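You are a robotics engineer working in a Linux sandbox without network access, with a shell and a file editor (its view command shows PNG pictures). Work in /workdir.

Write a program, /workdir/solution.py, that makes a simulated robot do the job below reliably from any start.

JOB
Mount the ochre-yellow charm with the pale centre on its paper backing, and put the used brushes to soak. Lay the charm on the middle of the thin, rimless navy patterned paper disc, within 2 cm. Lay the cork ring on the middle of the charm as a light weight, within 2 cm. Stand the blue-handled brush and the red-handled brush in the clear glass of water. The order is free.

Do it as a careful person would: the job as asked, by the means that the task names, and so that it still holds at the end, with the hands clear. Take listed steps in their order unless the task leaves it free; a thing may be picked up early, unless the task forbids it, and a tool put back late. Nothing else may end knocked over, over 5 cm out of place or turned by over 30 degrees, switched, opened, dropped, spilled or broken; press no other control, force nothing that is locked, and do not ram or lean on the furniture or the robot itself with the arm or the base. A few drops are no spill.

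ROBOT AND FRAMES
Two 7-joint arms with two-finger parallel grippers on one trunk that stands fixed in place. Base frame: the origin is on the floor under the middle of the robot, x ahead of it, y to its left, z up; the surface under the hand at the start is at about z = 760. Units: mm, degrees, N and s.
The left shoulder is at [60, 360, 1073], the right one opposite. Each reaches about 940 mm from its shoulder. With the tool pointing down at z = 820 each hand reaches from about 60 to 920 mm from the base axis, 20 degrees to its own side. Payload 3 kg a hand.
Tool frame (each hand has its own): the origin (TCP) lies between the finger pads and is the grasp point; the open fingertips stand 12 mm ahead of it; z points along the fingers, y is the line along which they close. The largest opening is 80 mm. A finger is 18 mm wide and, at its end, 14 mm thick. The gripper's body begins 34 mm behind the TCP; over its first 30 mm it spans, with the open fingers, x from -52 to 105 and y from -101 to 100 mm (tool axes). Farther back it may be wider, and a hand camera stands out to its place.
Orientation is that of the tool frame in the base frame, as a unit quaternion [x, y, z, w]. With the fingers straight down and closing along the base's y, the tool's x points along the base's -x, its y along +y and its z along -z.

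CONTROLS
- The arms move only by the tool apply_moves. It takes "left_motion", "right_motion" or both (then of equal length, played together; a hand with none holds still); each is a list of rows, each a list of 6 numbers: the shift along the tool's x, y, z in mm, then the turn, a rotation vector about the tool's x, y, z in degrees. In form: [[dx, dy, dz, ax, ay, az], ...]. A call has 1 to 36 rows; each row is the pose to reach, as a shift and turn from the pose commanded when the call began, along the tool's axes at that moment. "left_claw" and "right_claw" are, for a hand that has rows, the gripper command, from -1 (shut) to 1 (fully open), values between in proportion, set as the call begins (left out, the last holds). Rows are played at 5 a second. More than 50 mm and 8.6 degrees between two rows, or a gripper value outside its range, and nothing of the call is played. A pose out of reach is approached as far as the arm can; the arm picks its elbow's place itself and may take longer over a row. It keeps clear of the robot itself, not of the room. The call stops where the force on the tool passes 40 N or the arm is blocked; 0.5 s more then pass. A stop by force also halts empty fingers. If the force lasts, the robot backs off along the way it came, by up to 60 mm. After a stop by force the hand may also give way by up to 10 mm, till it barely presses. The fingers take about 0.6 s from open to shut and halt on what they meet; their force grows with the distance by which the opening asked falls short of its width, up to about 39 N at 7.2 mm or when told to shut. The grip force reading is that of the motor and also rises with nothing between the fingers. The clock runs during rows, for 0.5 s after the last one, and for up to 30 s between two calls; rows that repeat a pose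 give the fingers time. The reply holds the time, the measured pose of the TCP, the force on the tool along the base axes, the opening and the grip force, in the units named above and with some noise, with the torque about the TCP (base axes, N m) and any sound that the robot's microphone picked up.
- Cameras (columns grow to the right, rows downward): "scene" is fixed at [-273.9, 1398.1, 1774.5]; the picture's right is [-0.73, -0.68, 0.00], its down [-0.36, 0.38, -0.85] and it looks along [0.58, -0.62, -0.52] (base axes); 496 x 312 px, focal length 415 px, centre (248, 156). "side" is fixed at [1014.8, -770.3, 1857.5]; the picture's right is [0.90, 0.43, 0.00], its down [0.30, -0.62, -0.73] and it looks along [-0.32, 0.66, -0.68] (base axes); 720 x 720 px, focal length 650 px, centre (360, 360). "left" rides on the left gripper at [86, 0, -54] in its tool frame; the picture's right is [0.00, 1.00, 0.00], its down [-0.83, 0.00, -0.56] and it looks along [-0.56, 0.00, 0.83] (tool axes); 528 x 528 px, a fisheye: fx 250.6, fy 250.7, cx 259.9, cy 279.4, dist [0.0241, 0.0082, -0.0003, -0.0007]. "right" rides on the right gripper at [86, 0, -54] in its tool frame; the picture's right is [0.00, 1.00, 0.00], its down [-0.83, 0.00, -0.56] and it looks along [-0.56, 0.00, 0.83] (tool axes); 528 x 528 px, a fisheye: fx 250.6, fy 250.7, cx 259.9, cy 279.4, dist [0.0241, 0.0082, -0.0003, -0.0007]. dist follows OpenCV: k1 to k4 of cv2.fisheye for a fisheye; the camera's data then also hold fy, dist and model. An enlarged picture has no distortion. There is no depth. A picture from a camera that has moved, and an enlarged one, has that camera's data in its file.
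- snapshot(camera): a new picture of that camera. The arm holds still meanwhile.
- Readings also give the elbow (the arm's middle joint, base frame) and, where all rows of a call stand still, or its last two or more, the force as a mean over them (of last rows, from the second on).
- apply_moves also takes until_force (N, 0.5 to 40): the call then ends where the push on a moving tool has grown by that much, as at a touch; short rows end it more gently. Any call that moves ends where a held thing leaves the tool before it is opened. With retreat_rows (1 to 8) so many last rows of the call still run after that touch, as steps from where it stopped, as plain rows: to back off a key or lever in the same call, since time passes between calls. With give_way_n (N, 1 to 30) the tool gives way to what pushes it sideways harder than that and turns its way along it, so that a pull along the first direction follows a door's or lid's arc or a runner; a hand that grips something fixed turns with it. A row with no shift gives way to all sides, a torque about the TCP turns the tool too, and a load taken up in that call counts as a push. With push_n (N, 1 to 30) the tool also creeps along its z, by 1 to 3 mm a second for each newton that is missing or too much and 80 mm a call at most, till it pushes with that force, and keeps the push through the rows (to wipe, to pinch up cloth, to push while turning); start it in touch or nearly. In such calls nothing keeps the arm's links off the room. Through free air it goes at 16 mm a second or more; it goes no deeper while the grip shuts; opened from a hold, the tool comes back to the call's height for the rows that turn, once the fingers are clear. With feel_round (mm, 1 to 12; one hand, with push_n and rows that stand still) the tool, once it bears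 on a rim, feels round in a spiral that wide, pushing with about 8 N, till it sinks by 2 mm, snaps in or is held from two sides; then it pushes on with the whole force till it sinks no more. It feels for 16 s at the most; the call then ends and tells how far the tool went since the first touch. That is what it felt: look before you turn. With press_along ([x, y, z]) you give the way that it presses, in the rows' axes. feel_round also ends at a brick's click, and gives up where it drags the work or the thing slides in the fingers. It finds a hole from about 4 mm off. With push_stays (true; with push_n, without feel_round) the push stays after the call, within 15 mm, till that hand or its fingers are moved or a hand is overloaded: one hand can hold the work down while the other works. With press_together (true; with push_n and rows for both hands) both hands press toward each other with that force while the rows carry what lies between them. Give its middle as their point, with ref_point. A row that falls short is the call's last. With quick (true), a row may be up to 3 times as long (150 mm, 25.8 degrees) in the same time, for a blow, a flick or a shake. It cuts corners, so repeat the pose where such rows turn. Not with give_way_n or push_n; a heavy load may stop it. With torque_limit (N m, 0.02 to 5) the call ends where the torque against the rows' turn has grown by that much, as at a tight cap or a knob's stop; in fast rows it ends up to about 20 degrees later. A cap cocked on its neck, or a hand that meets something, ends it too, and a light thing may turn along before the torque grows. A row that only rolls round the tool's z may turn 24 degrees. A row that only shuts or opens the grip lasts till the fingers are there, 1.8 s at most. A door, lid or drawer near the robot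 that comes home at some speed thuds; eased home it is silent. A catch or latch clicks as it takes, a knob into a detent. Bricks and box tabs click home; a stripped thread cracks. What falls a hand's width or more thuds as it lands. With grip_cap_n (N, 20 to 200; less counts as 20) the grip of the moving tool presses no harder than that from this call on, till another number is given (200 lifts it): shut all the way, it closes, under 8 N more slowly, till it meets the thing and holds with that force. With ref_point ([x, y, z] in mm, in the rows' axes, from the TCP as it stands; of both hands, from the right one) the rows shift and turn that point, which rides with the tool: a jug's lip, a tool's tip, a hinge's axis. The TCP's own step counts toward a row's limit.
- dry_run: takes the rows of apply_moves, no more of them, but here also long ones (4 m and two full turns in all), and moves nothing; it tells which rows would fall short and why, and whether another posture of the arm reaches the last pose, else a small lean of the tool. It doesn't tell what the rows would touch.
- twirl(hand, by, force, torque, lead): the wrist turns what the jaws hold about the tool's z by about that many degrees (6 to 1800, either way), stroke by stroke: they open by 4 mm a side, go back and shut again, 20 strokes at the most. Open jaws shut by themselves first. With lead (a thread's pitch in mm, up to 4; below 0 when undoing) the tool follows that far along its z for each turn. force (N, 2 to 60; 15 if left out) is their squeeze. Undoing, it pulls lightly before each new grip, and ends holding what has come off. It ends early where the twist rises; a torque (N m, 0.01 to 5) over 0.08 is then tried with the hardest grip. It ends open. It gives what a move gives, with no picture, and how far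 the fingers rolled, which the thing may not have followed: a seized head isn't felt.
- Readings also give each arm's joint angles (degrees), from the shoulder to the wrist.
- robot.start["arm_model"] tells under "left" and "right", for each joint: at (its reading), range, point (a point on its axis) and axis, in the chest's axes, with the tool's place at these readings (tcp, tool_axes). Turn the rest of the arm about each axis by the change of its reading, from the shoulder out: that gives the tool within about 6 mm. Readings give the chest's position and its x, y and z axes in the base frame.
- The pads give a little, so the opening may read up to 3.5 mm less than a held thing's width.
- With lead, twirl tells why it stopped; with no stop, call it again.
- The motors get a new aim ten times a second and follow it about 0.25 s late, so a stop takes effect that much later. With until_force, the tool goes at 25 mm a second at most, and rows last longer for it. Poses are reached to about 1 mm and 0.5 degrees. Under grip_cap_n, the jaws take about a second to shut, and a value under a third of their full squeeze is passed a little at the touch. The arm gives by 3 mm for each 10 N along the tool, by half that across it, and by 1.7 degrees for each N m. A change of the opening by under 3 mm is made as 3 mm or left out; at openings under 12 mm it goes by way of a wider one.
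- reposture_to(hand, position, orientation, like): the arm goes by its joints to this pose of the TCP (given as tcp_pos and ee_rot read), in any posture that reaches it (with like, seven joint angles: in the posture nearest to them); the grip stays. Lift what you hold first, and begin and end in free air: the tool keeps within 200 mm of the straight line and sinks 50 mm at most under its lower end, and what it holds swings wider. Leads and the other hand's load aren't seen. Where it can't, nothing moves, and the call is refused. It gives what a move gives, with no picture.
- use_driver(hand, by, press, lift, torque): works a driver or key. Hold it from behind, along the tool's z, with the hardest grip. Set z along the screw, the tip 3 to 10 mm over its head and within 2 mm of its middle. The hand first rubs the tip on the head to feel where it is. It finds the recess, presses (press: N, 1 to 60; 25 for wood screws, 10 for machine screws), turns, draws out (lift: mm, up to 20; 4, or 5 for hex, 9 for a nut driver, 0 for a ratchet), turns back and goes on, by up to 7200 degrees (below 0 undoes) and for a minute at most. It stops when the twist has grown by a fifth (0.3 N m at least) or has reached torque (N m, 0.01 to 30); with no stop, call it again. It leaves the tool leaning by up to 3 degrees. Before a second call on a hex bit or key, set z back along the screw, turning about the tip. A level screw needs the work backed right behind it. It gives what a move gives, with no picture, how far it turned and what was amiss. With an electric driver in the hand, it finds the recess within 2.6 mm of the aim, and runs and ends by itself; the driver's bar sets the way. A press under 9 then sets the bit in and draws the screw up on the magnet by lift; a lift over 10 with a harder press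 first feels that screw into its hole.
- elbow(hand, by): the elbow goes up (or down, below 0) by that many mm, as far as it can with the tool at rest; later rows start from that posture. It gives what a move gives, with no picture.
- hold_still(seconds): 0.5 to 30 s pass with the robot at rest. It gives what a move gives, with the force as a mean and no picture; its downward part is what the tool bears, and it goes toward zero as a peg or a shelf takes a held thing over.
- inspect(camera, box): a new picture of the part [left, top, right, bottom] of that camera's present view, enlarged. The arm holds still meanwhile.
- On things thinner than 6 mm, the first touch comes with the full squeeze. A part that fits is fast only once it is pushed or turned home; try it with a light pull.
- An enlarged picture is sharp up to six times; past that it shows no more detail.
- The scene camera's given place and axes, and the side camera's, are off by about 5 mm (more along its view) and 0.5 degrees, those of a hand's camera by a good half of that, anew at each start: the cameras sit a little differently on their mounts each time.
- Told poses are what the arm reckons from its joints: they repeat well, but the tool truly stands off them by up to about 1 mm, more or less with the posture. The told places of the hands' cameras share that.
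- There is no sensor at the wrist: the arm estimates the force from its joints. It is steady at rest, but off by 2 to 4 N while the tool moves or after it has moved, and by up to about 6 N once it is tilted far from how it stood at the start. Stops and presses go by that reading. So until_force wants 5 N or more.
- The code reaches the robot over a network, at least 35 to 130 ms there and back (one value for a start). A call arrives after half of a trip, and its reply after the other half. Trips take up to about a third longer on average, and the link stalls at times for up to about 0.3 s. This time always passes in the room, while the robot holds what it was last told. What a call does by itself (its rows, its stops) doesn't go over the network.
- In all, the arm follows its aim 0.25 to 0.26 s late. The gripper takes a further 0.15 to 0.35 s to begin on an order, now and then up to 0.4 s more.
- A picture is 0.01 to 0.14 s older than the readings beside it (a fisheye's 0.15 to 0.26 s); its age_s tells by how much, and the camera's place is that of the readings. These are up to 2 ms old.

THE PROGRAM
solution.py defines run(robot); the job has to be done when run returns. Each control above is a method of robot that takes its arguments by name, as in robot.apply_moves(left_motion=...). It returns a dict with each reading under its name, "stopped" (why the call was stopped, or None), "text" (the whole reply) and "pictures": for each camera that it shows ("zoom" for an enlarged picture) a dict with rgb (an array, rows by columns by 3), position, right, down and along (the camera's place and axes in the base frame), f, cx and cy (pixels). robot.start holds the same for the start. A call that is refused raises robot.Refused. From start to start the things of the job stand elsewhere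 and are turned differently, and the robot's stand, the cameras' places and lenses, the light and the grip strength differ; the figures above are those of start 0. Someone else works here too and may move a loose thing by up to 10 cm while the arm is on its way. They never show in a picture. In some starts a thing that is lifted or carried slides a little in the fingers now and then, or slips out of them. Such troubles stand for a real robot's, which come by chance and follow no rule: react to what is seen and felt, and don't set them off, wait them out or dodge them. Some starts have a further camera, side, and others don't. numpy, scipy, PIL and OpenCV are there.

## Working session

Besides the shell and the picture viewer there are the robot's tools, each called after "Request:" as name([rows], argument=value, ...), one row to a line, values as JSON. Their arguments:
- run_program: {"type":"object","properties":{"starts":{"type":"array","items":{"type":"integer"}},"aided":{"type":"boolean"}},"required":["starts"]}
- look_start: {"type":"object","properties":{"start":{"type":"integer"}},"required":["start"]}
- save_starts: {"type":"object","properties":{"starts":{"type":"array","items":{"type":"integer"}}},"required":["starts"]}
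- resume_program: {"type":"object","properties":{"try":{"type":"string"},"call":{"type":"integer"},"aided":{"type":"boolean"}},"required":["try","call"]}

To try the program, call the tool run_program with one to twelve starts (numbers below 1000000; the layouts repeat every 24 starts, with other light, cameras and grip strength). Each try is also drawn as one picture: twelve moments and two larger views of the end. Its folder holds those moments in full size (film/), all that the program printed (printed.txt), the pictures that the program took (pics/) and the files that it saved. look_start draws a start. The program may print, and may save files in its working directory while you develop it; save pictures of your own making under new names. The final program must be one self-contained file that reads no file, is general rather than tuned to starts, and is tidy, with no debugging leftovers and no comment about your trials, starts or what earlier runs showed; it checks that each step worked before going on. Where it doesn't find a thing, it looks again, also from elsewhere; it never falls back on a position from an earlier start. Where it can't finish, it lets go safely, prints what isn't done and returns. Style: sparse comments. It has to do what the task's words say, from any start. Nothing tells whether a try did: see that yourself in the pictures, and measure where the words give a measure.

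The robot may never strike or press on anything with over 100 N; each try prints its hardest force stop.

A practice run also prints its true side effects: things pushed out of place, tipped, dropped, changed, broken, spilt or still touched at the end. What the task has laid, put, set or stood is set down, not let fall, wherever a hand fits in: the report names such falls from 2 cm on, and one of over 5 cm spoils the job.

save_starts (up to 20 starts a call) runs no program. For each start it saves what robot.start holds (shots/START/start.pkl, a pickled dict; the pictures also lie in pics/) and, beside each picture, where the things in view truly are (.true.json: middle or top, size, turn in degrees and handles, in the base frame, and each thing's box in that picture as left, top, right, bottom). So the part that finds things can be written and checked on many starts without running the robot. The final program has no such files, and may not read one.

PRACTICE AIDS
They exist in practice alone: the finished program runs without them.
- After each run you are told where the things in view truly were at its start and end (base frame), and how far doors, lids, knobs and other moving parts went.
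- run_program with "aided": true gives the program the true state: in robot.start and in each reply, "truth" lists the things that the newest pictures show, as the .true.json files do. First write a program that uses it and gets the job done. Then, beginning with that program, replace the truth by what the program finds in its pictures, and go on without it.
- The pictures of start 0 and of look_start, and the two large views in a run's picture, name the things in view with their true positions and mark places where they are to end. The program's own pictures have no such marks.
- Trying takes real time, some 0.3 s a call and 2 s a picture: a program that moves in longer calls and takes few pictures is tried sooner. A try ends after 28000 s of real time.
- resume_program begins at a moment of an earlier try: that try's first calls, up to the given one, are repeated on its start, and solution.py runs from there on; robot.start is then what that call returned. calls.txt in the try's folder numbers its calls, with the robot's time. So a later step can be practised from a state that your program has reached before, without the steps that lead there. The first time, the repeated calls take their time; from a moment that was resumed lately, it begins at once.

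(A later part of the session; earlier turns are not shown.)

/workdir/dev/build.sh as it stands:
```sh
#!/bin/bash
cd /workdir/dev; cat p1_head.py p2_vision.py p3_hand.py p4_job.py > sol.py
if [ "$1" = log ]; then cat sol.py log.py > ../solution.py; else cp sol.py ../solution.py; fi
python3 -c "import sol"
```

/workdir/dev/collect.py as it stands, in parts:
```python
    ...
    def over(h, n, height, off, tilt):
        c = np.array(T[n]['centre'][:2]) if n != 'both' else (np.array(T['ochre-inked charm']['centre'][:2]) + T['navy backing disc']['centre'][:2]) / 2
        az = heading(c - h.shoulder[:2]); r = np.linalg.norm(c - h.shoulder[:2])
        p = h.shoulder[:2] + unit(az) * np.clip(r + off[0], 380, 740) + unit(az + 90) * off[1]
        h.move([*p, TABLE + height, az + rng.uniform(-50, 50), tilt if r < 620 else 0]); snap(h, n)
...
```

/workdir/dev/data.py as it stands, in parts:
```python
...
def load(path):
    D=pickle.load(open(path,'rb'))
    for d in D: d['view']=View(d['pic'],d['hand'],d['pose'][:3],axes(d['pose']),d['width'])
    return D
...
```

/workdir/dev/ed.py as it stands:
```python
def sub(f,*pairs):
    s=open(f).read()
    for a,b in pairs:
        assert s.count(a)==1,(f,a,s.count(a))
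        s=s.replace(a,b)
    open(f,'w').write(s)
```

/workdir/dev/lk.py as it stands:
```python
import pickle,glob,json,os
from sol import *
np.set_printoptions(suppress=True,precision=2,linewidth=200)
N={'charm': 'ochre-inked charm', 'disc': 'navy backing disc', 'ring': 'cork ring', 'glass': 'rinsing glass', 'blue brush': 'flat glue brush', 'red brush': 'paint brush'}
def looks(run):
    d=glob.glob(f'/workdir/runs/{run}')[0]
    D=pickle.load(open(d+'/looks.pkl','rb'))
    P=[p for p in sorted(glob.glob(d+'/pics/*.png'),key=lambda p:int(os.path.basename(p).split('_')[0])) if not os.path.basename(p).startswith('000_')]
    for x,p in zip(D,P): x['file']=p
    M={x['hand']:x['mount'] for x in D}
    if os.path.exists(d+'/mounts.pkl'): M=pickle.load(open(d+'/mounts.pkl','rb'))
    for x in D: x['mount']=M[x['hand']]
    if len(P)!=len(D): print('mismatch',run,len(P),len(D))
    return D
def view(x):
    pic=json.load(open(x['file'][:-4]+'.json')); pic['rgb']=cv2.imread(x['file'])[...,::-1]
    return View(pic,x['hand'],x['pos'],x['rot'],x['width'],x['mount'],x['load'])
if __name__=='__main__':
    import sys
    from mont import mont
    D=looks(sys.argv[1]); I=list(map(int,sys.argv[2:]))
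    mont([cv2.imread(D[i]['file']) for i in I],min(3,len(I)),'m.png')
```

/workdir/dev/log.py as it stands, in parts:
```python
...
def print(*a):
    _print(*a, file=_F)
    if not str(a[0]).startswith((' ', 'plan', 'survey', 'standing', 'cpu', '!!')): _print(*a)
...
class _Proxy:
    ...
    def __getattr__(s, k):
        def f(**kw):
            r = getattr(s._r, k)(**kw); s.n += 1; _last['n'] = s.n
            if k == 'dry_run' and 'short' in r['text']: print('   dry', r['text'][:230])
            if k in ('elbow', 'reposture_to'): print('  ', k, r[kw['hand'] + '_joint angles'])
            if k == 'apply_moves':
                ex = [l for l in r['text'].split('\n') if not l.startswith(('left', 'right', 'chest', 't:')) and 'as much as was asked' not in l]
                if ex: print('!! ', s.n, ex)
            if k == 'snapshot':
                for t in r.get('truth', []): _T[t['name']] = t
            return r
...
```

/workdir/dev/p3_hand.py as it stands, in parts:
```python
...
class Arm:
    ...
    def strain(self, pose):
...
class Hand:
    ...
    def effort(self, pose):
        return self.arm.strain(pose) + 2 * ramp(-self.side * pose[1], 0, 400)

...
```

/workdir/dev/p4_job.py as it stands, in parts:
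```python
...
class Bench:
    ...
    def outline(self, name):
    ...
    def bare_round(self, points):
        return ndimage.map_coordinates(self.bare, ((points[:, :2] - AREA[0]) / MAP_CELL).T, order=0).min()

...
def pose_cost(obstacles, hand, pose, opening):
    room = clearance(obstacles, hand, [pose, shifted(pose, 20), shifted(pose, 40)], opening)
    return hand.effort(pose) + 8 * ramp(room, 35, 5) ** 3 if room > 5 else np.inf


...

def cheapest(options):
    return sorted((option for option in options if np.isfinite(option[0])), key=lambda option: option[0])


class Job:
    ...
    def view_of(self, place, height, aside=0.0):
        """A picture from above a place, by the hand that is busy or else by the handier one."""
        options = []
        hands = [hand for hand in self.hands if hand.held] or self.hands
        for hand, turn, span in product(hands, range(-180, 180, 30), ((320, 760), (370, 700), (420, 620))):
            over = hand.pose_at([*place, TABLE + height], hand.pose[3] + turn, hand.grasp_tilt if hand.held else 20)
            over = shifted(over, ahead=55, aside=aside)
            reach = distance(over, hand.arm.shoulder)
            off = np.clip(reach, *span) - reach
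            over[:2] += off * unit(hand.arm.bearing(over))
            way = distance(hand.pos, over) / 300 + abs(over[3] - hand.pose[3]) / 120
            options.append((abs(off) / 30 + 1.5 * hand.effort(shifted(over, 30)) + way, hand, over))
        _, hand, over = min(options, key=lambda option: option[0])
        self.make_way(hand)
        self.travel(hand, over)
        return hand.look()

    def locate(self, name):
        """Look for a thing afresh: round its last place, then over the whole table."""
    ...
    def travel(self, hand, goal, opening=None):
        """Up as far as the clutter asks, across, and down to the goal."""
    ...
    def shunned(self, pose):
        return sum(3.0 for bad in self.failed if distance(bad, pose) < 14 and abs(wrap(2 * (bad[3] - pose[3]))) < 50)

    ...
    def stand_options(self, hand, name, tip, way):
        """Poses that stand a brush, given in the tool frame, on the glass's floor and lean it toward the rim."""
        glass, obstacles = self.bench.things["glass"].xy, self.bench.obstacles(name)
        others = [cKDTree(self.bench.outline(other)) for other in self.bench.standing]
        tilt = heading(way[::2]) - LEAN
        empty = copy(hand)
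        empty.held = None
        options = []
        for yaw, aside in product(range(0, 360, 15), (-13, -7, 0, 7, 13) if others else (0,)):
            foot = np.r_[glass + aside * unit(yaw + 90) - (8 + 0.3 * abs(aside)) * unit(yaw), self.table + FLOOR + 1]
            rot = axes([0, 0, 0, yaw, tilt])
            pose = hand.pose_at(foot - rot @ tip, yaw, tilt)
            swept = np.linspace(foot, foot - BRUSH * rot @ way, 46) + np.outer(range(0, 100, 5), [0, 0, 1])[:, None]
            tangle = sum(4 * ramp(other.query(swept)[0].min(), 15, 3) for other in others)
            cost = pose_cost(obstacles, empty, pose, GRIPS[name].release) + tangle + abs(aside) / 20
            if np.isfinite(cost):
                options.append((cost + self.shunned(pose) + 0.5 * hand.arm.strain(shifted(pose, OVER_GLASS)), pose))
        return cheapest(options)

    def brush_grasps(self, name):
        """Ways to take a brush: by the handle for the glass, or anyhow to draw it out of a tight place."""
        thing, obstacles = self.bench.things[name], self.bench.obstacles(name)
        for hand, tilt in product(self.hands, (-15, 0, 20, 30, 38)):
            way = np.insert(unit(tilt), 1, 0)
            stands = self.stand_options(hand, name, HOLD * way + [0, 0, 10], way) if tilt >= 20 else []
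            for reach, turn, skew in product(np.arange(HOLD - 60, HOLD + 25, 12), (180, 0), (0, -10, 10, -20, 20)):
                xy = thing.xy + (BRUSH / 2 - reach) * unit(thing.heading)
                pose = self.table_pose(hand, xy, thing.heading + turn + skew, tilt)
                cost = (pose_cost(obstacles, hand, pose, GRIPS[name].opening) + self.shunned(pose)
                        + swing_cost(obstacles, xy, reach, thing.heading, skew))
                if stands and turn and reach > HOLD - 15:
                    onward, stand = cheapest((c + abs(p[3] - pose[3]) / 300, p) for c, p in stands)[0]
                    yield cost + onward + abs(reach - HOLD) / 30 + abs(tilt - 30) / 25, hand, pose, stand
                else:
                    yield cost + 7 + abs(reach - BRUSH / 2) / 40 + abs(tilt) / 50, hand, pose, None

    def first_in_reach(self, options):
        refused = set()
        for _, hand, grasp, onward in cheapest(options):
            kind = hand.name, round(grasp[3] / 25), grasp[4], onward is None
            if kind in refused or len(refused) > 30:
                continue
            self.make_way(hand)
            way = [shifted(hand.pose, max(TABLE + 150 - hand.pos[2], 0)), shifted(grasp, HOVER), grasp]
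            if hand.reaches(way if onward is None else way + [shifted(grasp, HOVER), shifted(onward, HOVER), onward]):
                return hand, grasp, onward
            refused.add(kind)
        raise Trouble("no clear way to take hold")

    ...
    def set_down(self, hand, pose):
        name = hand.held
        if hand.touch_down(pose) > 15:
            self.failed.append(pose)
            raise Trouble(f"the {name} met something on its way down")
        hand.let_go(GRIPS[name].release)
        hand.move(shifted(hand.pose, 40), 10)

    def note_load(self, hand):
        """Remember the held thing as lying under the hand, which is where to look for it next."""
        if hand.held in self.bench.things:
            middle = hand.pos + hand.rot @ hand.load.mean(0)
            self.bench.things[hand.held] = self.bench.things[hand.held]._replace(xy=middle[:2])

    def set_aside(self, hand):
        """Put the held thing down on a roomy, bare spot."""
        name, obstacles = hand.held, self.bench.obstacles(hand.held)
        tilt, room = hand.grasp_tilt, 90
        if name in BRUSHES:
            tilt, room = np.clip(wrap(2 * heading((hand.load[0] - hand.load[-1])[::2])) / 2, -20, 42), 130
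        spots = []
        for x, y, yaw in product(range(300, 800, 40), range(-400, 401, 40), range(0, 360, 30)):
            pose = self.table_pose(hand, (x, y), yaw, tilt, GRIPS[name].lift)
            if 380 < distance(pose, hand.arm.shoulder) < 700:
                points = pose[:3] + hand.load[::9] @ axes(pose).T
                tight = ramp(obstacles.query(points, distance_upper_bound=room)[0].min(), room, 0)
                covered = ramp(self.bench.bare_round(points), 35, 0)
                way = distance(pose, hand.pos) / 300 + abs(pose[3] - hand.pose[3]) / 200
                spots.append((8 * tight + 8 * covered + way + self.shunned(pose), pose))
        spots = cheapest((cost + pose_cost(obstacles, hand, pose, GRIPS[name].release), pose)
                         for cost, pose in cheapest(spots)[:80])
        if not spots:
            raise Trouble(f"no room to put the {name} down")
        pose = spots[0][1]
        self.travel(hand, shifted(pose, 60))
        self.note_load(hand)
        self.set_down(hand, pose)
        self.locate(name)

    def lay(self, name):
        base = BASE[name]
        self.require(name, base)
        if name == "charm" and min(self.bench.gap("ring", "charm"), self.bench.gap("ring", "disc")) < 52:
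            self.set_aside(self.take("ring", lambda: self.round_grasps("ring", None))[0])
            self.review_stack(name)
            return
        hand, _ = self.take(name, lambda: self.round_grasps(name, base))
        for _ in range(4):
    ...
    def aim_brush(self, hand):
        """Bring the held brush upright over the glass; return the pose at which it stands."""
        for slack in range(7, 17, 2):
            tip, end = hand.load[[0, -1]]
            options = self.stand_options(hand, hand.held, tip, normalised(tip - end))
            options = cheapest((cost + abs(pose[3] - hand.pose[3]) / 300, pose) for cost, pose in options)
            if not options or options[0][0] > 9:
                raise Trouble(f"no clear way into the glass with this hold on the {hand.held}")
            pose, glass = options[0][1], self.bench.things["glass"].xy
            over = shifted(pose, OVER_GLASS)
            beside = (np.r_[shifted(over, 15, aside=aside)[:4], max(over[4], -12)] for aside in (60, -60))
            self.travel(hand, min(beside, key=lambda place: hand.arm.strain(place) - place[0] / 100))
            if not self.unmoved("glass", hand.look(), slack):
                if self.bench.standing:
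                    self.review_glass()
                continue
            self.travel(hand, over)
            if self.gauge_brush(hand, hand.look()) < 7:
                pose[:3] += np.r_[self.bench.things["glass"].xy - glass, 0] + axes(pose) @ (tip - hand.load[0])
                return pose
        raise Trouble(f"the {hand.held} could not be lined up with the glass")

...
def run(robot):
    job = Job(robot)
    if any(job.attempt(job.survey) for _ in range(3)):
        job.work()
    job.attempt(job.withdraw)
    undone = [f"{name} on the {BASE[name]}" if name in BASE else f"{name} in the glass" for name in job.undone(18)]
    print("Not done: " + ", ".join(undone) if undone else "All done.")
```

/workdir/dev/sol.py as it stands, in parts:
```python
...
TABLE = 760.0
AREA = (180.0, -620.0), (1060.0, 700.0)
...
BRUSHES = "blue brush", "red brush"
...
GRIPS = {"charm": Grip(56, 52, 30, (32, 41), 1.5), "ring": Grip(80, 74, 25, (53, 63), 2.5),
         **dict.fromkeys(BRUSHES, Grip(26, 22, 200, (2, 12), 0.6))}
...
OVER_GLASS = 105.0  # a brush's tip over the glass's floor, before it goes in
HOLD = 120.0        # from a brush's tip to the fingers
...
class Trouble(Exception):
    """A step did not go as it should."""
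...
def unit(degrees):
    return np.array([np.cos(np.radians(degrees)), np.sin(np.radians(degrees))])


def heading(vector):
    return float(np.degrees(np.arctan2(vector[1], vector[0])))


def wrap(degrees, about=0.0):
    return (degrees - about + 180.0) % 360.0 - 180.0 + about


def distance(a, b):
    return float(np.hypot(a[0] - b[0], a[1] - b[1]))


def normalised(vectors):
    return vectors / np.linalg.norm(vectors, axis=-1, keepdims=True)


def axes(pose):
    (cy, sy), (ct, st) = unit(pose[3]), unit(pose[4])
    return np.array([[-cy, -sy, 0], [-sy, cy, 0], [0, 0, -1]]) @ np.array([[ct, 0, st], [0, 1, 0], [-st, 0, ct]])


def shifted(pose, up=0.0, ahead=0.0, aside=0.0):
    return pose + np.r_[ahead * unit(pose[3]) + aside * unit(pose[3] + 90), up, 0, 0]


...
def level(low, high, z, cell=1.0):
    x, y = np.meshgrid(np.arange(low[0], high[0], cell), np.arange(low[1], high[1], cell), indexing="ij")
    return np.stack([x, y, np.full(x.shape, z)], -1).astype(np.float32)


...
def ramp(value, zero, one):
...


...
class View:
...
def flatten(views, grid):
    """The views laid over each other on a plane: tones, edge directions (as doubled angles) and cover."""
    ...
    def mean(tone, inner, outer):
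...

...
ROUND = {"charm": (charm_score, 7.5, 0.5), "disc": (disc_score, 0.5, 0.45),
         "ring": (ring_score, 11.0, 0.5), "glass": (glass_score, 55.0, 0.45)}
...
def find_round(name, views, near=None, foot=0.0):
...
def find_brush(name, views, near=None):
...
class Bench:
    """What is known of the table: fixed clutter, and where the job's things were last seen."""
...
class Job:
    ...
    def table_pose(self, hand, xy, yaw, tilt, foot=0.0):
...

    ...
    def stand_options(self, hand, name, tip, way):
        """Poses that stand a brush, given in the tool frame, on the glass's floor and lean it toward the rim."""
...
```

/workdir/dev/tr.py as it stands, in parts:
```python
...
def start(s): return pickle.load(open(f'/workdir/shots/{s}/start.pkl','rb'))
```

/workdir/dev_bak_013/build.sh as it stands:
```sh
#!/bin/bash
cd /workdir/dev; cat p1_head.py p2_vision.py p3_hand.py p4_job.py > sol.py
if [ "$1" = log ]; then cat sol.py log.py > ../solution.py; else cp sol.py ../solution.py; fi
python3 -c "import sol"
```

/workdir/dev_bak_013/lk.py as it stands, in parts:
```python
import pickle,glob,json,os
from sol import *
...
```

```bash
cd /workdir/dev; cat > off.py <<'E'
from lk import *
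import re as _re
class R:
    Refused=RuntimeError
def job_of(run):
    D=looks(run); n=int(_re.search(r'start(\d+)',run).group(1))
    r=R(); r.start=pickle.load(open(f'/workdir/shots/{n if n<60 else n%24}/start.pkl','rb'))
    j=Job(r)
    M={d['hand']:d['mount'] for d in D}
    for h in j.hands: h.mount=M[h.name]
    V=([h.view(r.start) for h in j.hands] if n<60 else [])+[view(d) for d in D[:12]]
    j.table=TABLE+M['left'][6]
    things={k:find_round(k,V) for k in ROUND}|{k:find_brush(k,V) for k in BRUSHES}
    j.bench=Bench(V,{k:t for k,t in things.items() if t})
    return j,V,D
def drawmap(j,V):
    t=flatten(V,level(*AREA,TABLE,1.5))[0]
    l,r,y=np.moveaxis(t,-1,0); g=l-(r-y)/3; im=np.clip(np.exp(np.dstack([g-y,g,g+r]))*150,0,255).astype(np.uint8)
    H=np.zeros(im.shape[:2])
    for p in j.bench.clutter:
        i,k=((p[:2]-AREA[0])/1.5).round().astype(int); H[i:i+2,k:k+2]=np.maximum(H[i:i+2,k:k+2],p[2]-TABLE)
    c=cv2.applyColorMap((H*2.3).astype(np.uint8),cv2.COLORMAP_JET)
    im[H>0]=im[H>0]//2+c[H>0]//2
    return im[::-1,::-1]
E
cat > t21.py <<'E'
from off import *
j,V,D=job_of('020_start54')
cv2.imwrite('m.png',drawmap(j,V))
b=j.bench
b.things['glass']=b.things['glass']._replace(xy=np.array([569.5,-418.8]))
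for st in ({}, {'blue brush':(np.array([584.5,-438.8,768]),np.array([512.5,-365.4,915.7]))}):
    b.standing=st
    for h in j.hands:
        for tilt in (20,30,38):
            way=np.insert(unit(tilt),1,0)
            o=j.stand_options(h,'red brush',HOLD*way+[0,0,10],way)
            print(bool(st),h.name,tilt,len(o),[(round(c,1),int(p[3])) for c,p in o[:8]])
E
python3 t21.py
```

```text
False left 20 0 []
False left 30 0 []
False left 38 0 []
False right 20 14 [(np.float64(0.1), 120), (np.float64(0.1), 105), (np.float64(0.1), 134), (np.float64(0.1), 89), (np.float64(0.1), 150), (np.float64(0.1), 75), (np.float64(0.3), 164), (np.float64(0.6), 180)]
False right 30 15 [(np.float64(0.1), 120), (np.float64(0.1), 105), (np.float64(0.1), 135), (np.float64(0.1), 90), (np.float64(0.1), 149), (np.float64(0.3), 75), (np.float64(0.3), 165), (np.float64(0.6), 180)]
False right 38 20 [(np.float64(0.1), 119), (np.float64(0.1), 105), (np.float64(0.1), 135), (np.float64(0.1), 90), (np.float64(0.2), 149), (np.float64(0.3), 165), (np.float64(0.4), 75), (np.float64(0.6), 180)]
True left 20 0 []
True left 30 0 []
True left 38 0 []
True right 20 66 [(np.float64(0.9), 135), (np.float64(1.8), 150), (np.float64(1.9), 120), (np.float64(2.5), 135), (np.float64(2.8), 135), (np.float64(2.8), 104), (np.float64(3.7), 150), (np.float64(3.8), 119)]
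True right 30 72 [(np.float64(1.1), 135), (np.float64(2.0), 150), (np.float64(2.3), 119), (np.float64(2.8), 105), (np.float64(3.0), 135), (np.float64(3.1), 135), (np.float64(3.9), 149), (np.float64(4.0), 120)]
True right 38 89 [(np.float64(1.3), 134), (np.float64(2.1), 150), (np.float64(2.8), 105), (np.float64(2.8), 119), (np.float64(3.4), 135), (np.float64(3.6), 134), (np.float64(4.0), -75), (np.float64(4.1), 150)]
```

View /workdir/dev/m.png

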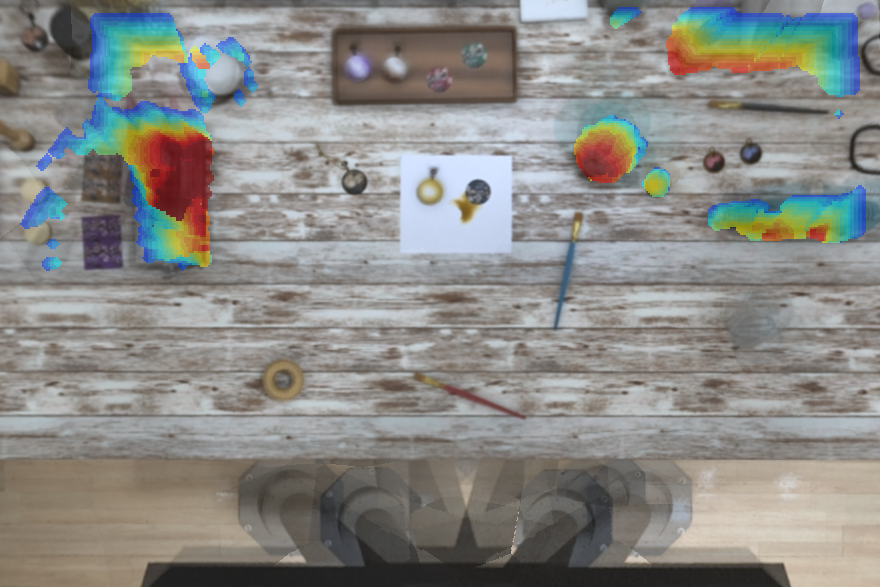

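```bash
cd /workdir/dev; cp -r /workdir/dev /workdir/dev_bak_020; cat > t22.py <<'E'
from off import *
r=R(); r.start=pickle.load(open('/workdir/shots/53/start.pkl','rb')); j=Job(r); h=j.hands[0]
pose=np.array([521,-371.8,888.5,-75,-30]); over=shifted(pose,OVER_GLASS)
print(h.arm.strain(pose),h.arm.strain(over),[h.arm.strain(np.r_[shifted(over,15,aside=a)[:4],-12]) for a in (60,-60)])
r=R(); r.start=pickle.load(open('/workdir/shots/54/start.pkl','rb')); j=Job(r); h=j.hands[1]
print([(y,round(h.effort(j.table_pose(h,(460,-30),y,30)),1)) for y in range(180,330,10)])
print(h.arm.limits)
E
python3 t22.py
```

```text
0.3383016587807735 0.10752269415922829 [inf, inf]
[(180, np.float64(1.0)), (190, np.float64(1.5)), (200, np.float64(2.0)), (210, np.float64(2.9)), (220, np.float64(5.4)), (230, np.float64(5.2)), (240, np.float64(inf)), (250, np.float64(inf)), (260, np.float64(inf)), (270, np.float64(0.8)), (280, np.float64(0.6)), (290, np.float64(0.3)), (300, np.float64(0.1)), (310, np.float64(0.1)), (320, np.float64(0.1))]
[[-164.  164.]
 [ -99.   99.]
 [-164.  164.]
 [   6.  174.]
 [-164.  164.]
 [ -33.  179.]
 [-209.  119.]]
```

```bash
cd /workdir/dev; python3 - <<'E'
from ed import sub
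s=open('p4_job.py').read()
a=s.index('    def set_aside(self, hand):'); b=s.index('    def lay(self, name):')
s=s[:a]+'''    def set_aside(self, hand):
        name, pose = hand.held, self.aside_pose(hand)
        self.travel(hand, shifted(pose, 60))
        self.note_load(hand)
        self.set_down(hand, pose)
        self.locate(name)

'''+s[b:]
open('p4_job.py','w').write(s)
sub('p4_job.py',
('''def cheapest(options):''','''def lookout(hand, stand):
    """Strain and pose for a look into the glass past the held brush."""
    poses = (np.r_[shifted(stand, OVER_GLASS + 15, aside=aside)[:4], max(stand[4], -12)] for aside in (60, -60))
    return min(((hand.arm.strain(pose), pose) for pose in poses), key=lambda option: option[0] - option[1][0] / 100)


def cheapest(options):'''),
('''                options.append((cost + self.shunned(pose) + 0.5 * hand.arm.strain(shifted(pose, OVER_GLASS)), pose))
        return cheapest(options)
''','''                approach = max(hand.arm.strain(shifted(pose, OVER_GLASS)), lookout(hand, pose)[0])
                options.append((cost + self.shunned(pose) + 0.5 * approach, pose))
        return cheapest(options)

    def stands_from(self, hand, name, tilt):
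        """The ways to stand a brush that is yet to be taken with this tilt."""
        way = np.insert(unit(tilt), 1, 0)
        return self.stand_options(hand, name, HOLD * way + [0, 0, 10], way) if "glass" in self.bench.things else []
'''),
('''            way = np.insert(unit(tilt), 1, 0)
            stands = self.stand_options(hand, name, HOLD * way + [0, 0, 10], way) if tilt >= 20 else []
''','''            stands = self.stands_from(hand, name, tilt) if tilt >= 20 else []
'''),
('''    def first_in_reach(self, options):''','''    def retake_cost(self, ends, takers):
        """How hard it is to take a brush that lies between these ends and to bring it to the glass."""
        back = normalised(ends[1, :2] - ends[0, :2])
        costs = [cost + hand.effort(self.table_pose(hand, ends[0, :2] + HOLD * back, heading(back), 30))
                 for cost, hand in takers]
        return min(2 * (min(costs) - takers[0][0]), 12) if takers else 0

    def aside_pose(self, hand):
        """A roomy, bare spot for the held thing, from which it is easy to go on."""
        name, obstacles = hand.held, self.bench.obstacles(hand.held)
        tilt, room, takers = hand.grasp_tilt, 90, []
        if name in BRUSHES:
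            tilt, room = np.clip(wrap(2 * heading((hand.load[0] - hand.load[-1])[::2])) / 2, -20, 42), 130
            takers = cheapest((cost, taker) for taker in self.hands for cost, _ in self.stands_from(taker, name, 30)[:1])
        spots = []
        for x, y, yaw in product(range(300, 800, 40), range(-400, 401, 40), range(0, 360, 30)):
            pose = self.table_pose(hand, (x, y), yaw, tilt, GRIPS[name].lift)
            if 380 < distance(pose, hand.arm.shoulder) < 700:
                points = pose[:3] + hand.load[::9] @ axes(pose).T
                tight = ramp(obstacles.query(points, distance_upper_bound=room)[0].min(), room, 0)
                covered = ramp(self.bench.bare_round(points), 35, 0)
                way = distance(pose, hand.pos) / 300 + abs(pose[3] - hand.pose[3]) / 200
                spots.append((8 * tight + 8 * covered + 12 * covered ** 4 + way + self.shunned(pose), pose, points))
        least, best = np.inf, None
        for cost, pose, points in cheapest(spots):
            if cost < least:
                cost += pose_cost(obstacles, hand, pose, GRIPS[name].release) + self.retake_cost(points[[0, -1]], takers)
            if cost < least:
                least, best = cost, pose
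        if best is None:
            raise Trouble(f"no room to put the {name} down")
        return best

    def first_in_reach(self, options):'''),
('''            over = shifted(pose, OVER_GLASS)
            beside = (np.r_[shifted(over, 15, aside=aside)[:4], max(over[4], -12)] for aside in (60, -60))
            self.travel(hand, min(beside, key=lambda place: hand.arm.strain(place) - place[0] / 100))
''','''            self.travel(hand, lookout(hand, pose)[1])
'''),
('''            self.travel(hand, over)
            if self.gauge_brush''','''            self.travel(hand, shifted(pose, OVER_GLASS))
            if self.gauge_brush'''))
E
./build.sh log; awk 'length>120{print FILENAME": "FNR": "length}' p*.py; nproc; ls -d /workdir/runs/01[0-9]_* /workdir/runs/02* | xargs -n1 basename | tr '\n' ' '
cat > t23.py <<'E'
# offline planning: random brush places/headings and glass shifts; count regrasps until a direct grasp exists
from off import *
import sys,time
from multiprocessing import Pool
def one(run):
    cv2.setNumThreads(1)
    j,V,D=job_of(run); b=j.bench; rng=np.random.default_rng(int(run.split('start')[1])+SEED); out=[]
    base=dict(b.things)
    for trial in range(TR):
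        b.things=dict(base); b.standing={}
        b.things['charm']=base['charm']._replace(xy=base['disc'].xy); b.things['ring']=base['ring']._replace(xy=base['disc'].xy,foot=8.)
        for name in ('glass',)+BRUSHES:
            for _ in range(300):
                b.things[name]=base[name]._replace(xy=base[name].xy+rng.uniform(0,100)*unit(rng.uniform(0,360)),heading=rng.uniform(-180,180))
                o=b.outline(name)
                if b.obstacles(name).query(o)[0].min()>12 and (b.bare_round(o[::5])>0 or _>250): break
        for name in BRUSHES:
            hist=[]
            for k in range(4):
                t=time.time(); o=cheapest(j.brush_grasps(name)); dt=time.time()-t
                if not o: hist.append('NOGRASP'); break
                c,h,g,s=o[0]; hist.append(f'{h.name[0]}{c:.1f}'+('' if s is not None else '*'))
                load=(b.outline(name)+[0,0,j.table-TABLE]-g[:3])@axes(g); load[:,1]=0
                if s is not None:
                    P=s[:3]+load@axes(s).T; u=normalised((P[-1]-P[0])[:2]); G=b.things['glass'].xy
                    b.standing[name]=(np.r_[G-25*u,768],np.r_[G+78*u,915.7]); break
                h.held,h.load,h.grasp_tilt=name,load,g[4]; h.pose=g.copy(); h.pos=g[:3].copy()
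                t=time.time(); p=j.aside_pose(h); P=p[:3]+load@axes(p).T
                hist.append(f'({time.time()-t:.0f}s,bare{b.bare_round(P):.0f})')
                h.held=h.load=None
                b.things[name]=b.things[name]._replace(xy=P.mean(0)[:2],heading=heading(P[0]-P[-1]))
            else: hist.append('FAIL')
            out.append((run,trial,name,b.things['glass'].xy.round(),hist,round(dt,1)))
    return out
SEED=int(sys.argv[1]); TR=int(sys.argv[2])
if __name__=='__main__':
    runs={}
    for d in sorted(glob.glob('/workdir/runs/0[12][0-9]_*')):
        if os.path.exists(d+'/mounts.pkl') and not os.path.basename(d).startswith('015'): runs[int(d.split('start')[1])%24]=os.path.basename(d)
    print(len(runs))
    n=0; T=[]
    with Pool(os.cpu_count()) as p:
        for out in p.imap(one,list(runs.values())):
            for o in out:
                n+=1; T.append(o[-1])
                if len(o[4])>1: print(*o,flush=True)
    print(n,np.mean(T),max(T))
E
OMP_NUM_THREADS=1 OPENBLAS_NUM_THREADS=1 timeout 560 python3 t23.py 0 2
```

```text
p4_job.py: 276: 121
p4_job.py: 289: 121
2
010_start14 010_start15 010_start22 010_start9 011_start1 011_start2 011_start3 011_start4 011_start5 011_start6 011_start7 011_start8 012_start10 012_start12 012_start13 012_start16 012_start17 012_start18 012_start19 012_start20 012_start21 012_start23 012_start3 013_start12 013_start16 013_start18 013_start23 013_start28 013_start34 014_start24 014_start25 014_start29 014_start30 014_start32 014_start35 015_start25 015_start26 015_start27 015_start30 015_start31 015_start33 016_start36 016_start37 016_start38 016_start39 016_start40 016_start41 016_start42 016_start43 017_start42 017_start44 017_start45 017_start46 017_start47 017_start48 017_start49 017_start50 017_start51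 018_start46 019_start46 020_start46 020_start52 020_start53 020_start54 020_start55 020_start56 020_start57 020_start58 020_start59 24
016_start39 0 blue brush [ 495. -127.] ['r33.2*', '(1s,bare81)', 'r2.3'] 5.1
017_start50 1 blue brush [471. -92.] ['r9.4*', '(1s,bare40)', 'r0.6'] 5.4
017_start51 0 blue brush [ 516. -177.] ['r7.3*', '(1s,bare51)', 'r0.9'] 5.6
017_start51 1 blue brush [ 535. -205.] ['r7.8*', '(1s,bare40)', 'r0.4'] 4.5
020_start53 0 red brush [ 572. -290.] ['r8.3*', '(2s,bare41)', 'r4.2'] 8.2
020_start55 1 blue brush [601.  71.] ['r8.0*', '(1s,bare67)', 'r0.6'] 4.2
020_start56 1 red brush [ 640. -313.] ['l7.8*', '(2s,bare69)', 'r1.9'] 7.5
020_start58 0 blue brush [ 460. -376.] ['r7.2*', '(1s,bare81)', 'r1.6'] 4.7
016_start40 0 blue brush [ 482. -325.] ['r8.0*', '(1s,bare45)', 'r1.2'] 5.1
016_start41 0 blue brush [ 562. -278.] ['l9.6*', '(1s,bare48)', 'r0.4'] 5.4
017_start42 0 blue brush [383. -58.] ['l9.7*', '(1s,bare47)', 'l1.1'] 8.8
017_start42 1 blue brush [352. -24.] ['r14.6*', '(1s,bare34)', 'r1.2'] 5.1
```

```bash
cd /workdir/dev; python3 - <<'E'
from ed import sub
sub('p4_job.py',
('''takers = cheapest((cost, taker) for taker in self.hands for cost, _ in self.stands_from(taker, name, 30)[:1])''',
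 '''takers = cheapest((c, taker) for taker in self.hands for c, _ in self.stands_from(taker, name, 30)[:1])'''),
('''            if cost < least:
                cost += pose_cost(obstacles, hand, pose, GRIPS[name].release) + self.retake_cost(points[[0, -1]], takers)
''','''            if cost >= least:
                break
            cost += pose_cost(obstacles, hand, pose, GRIPS[name].release) + self.retake_cost(points[[0, -1]], takers)
'''))
sub('log.py',("if not l.startswith(('left', 'right', 'chest', 't:'))","if (not l.startswith(('left', 'right', 'chest', 't:')) or 'out of reach' in l)"))
E
./build.sh log; awk 'length>120{print FILENAME": "FNR": "length}' p*.py
```

```text
(no output)
```

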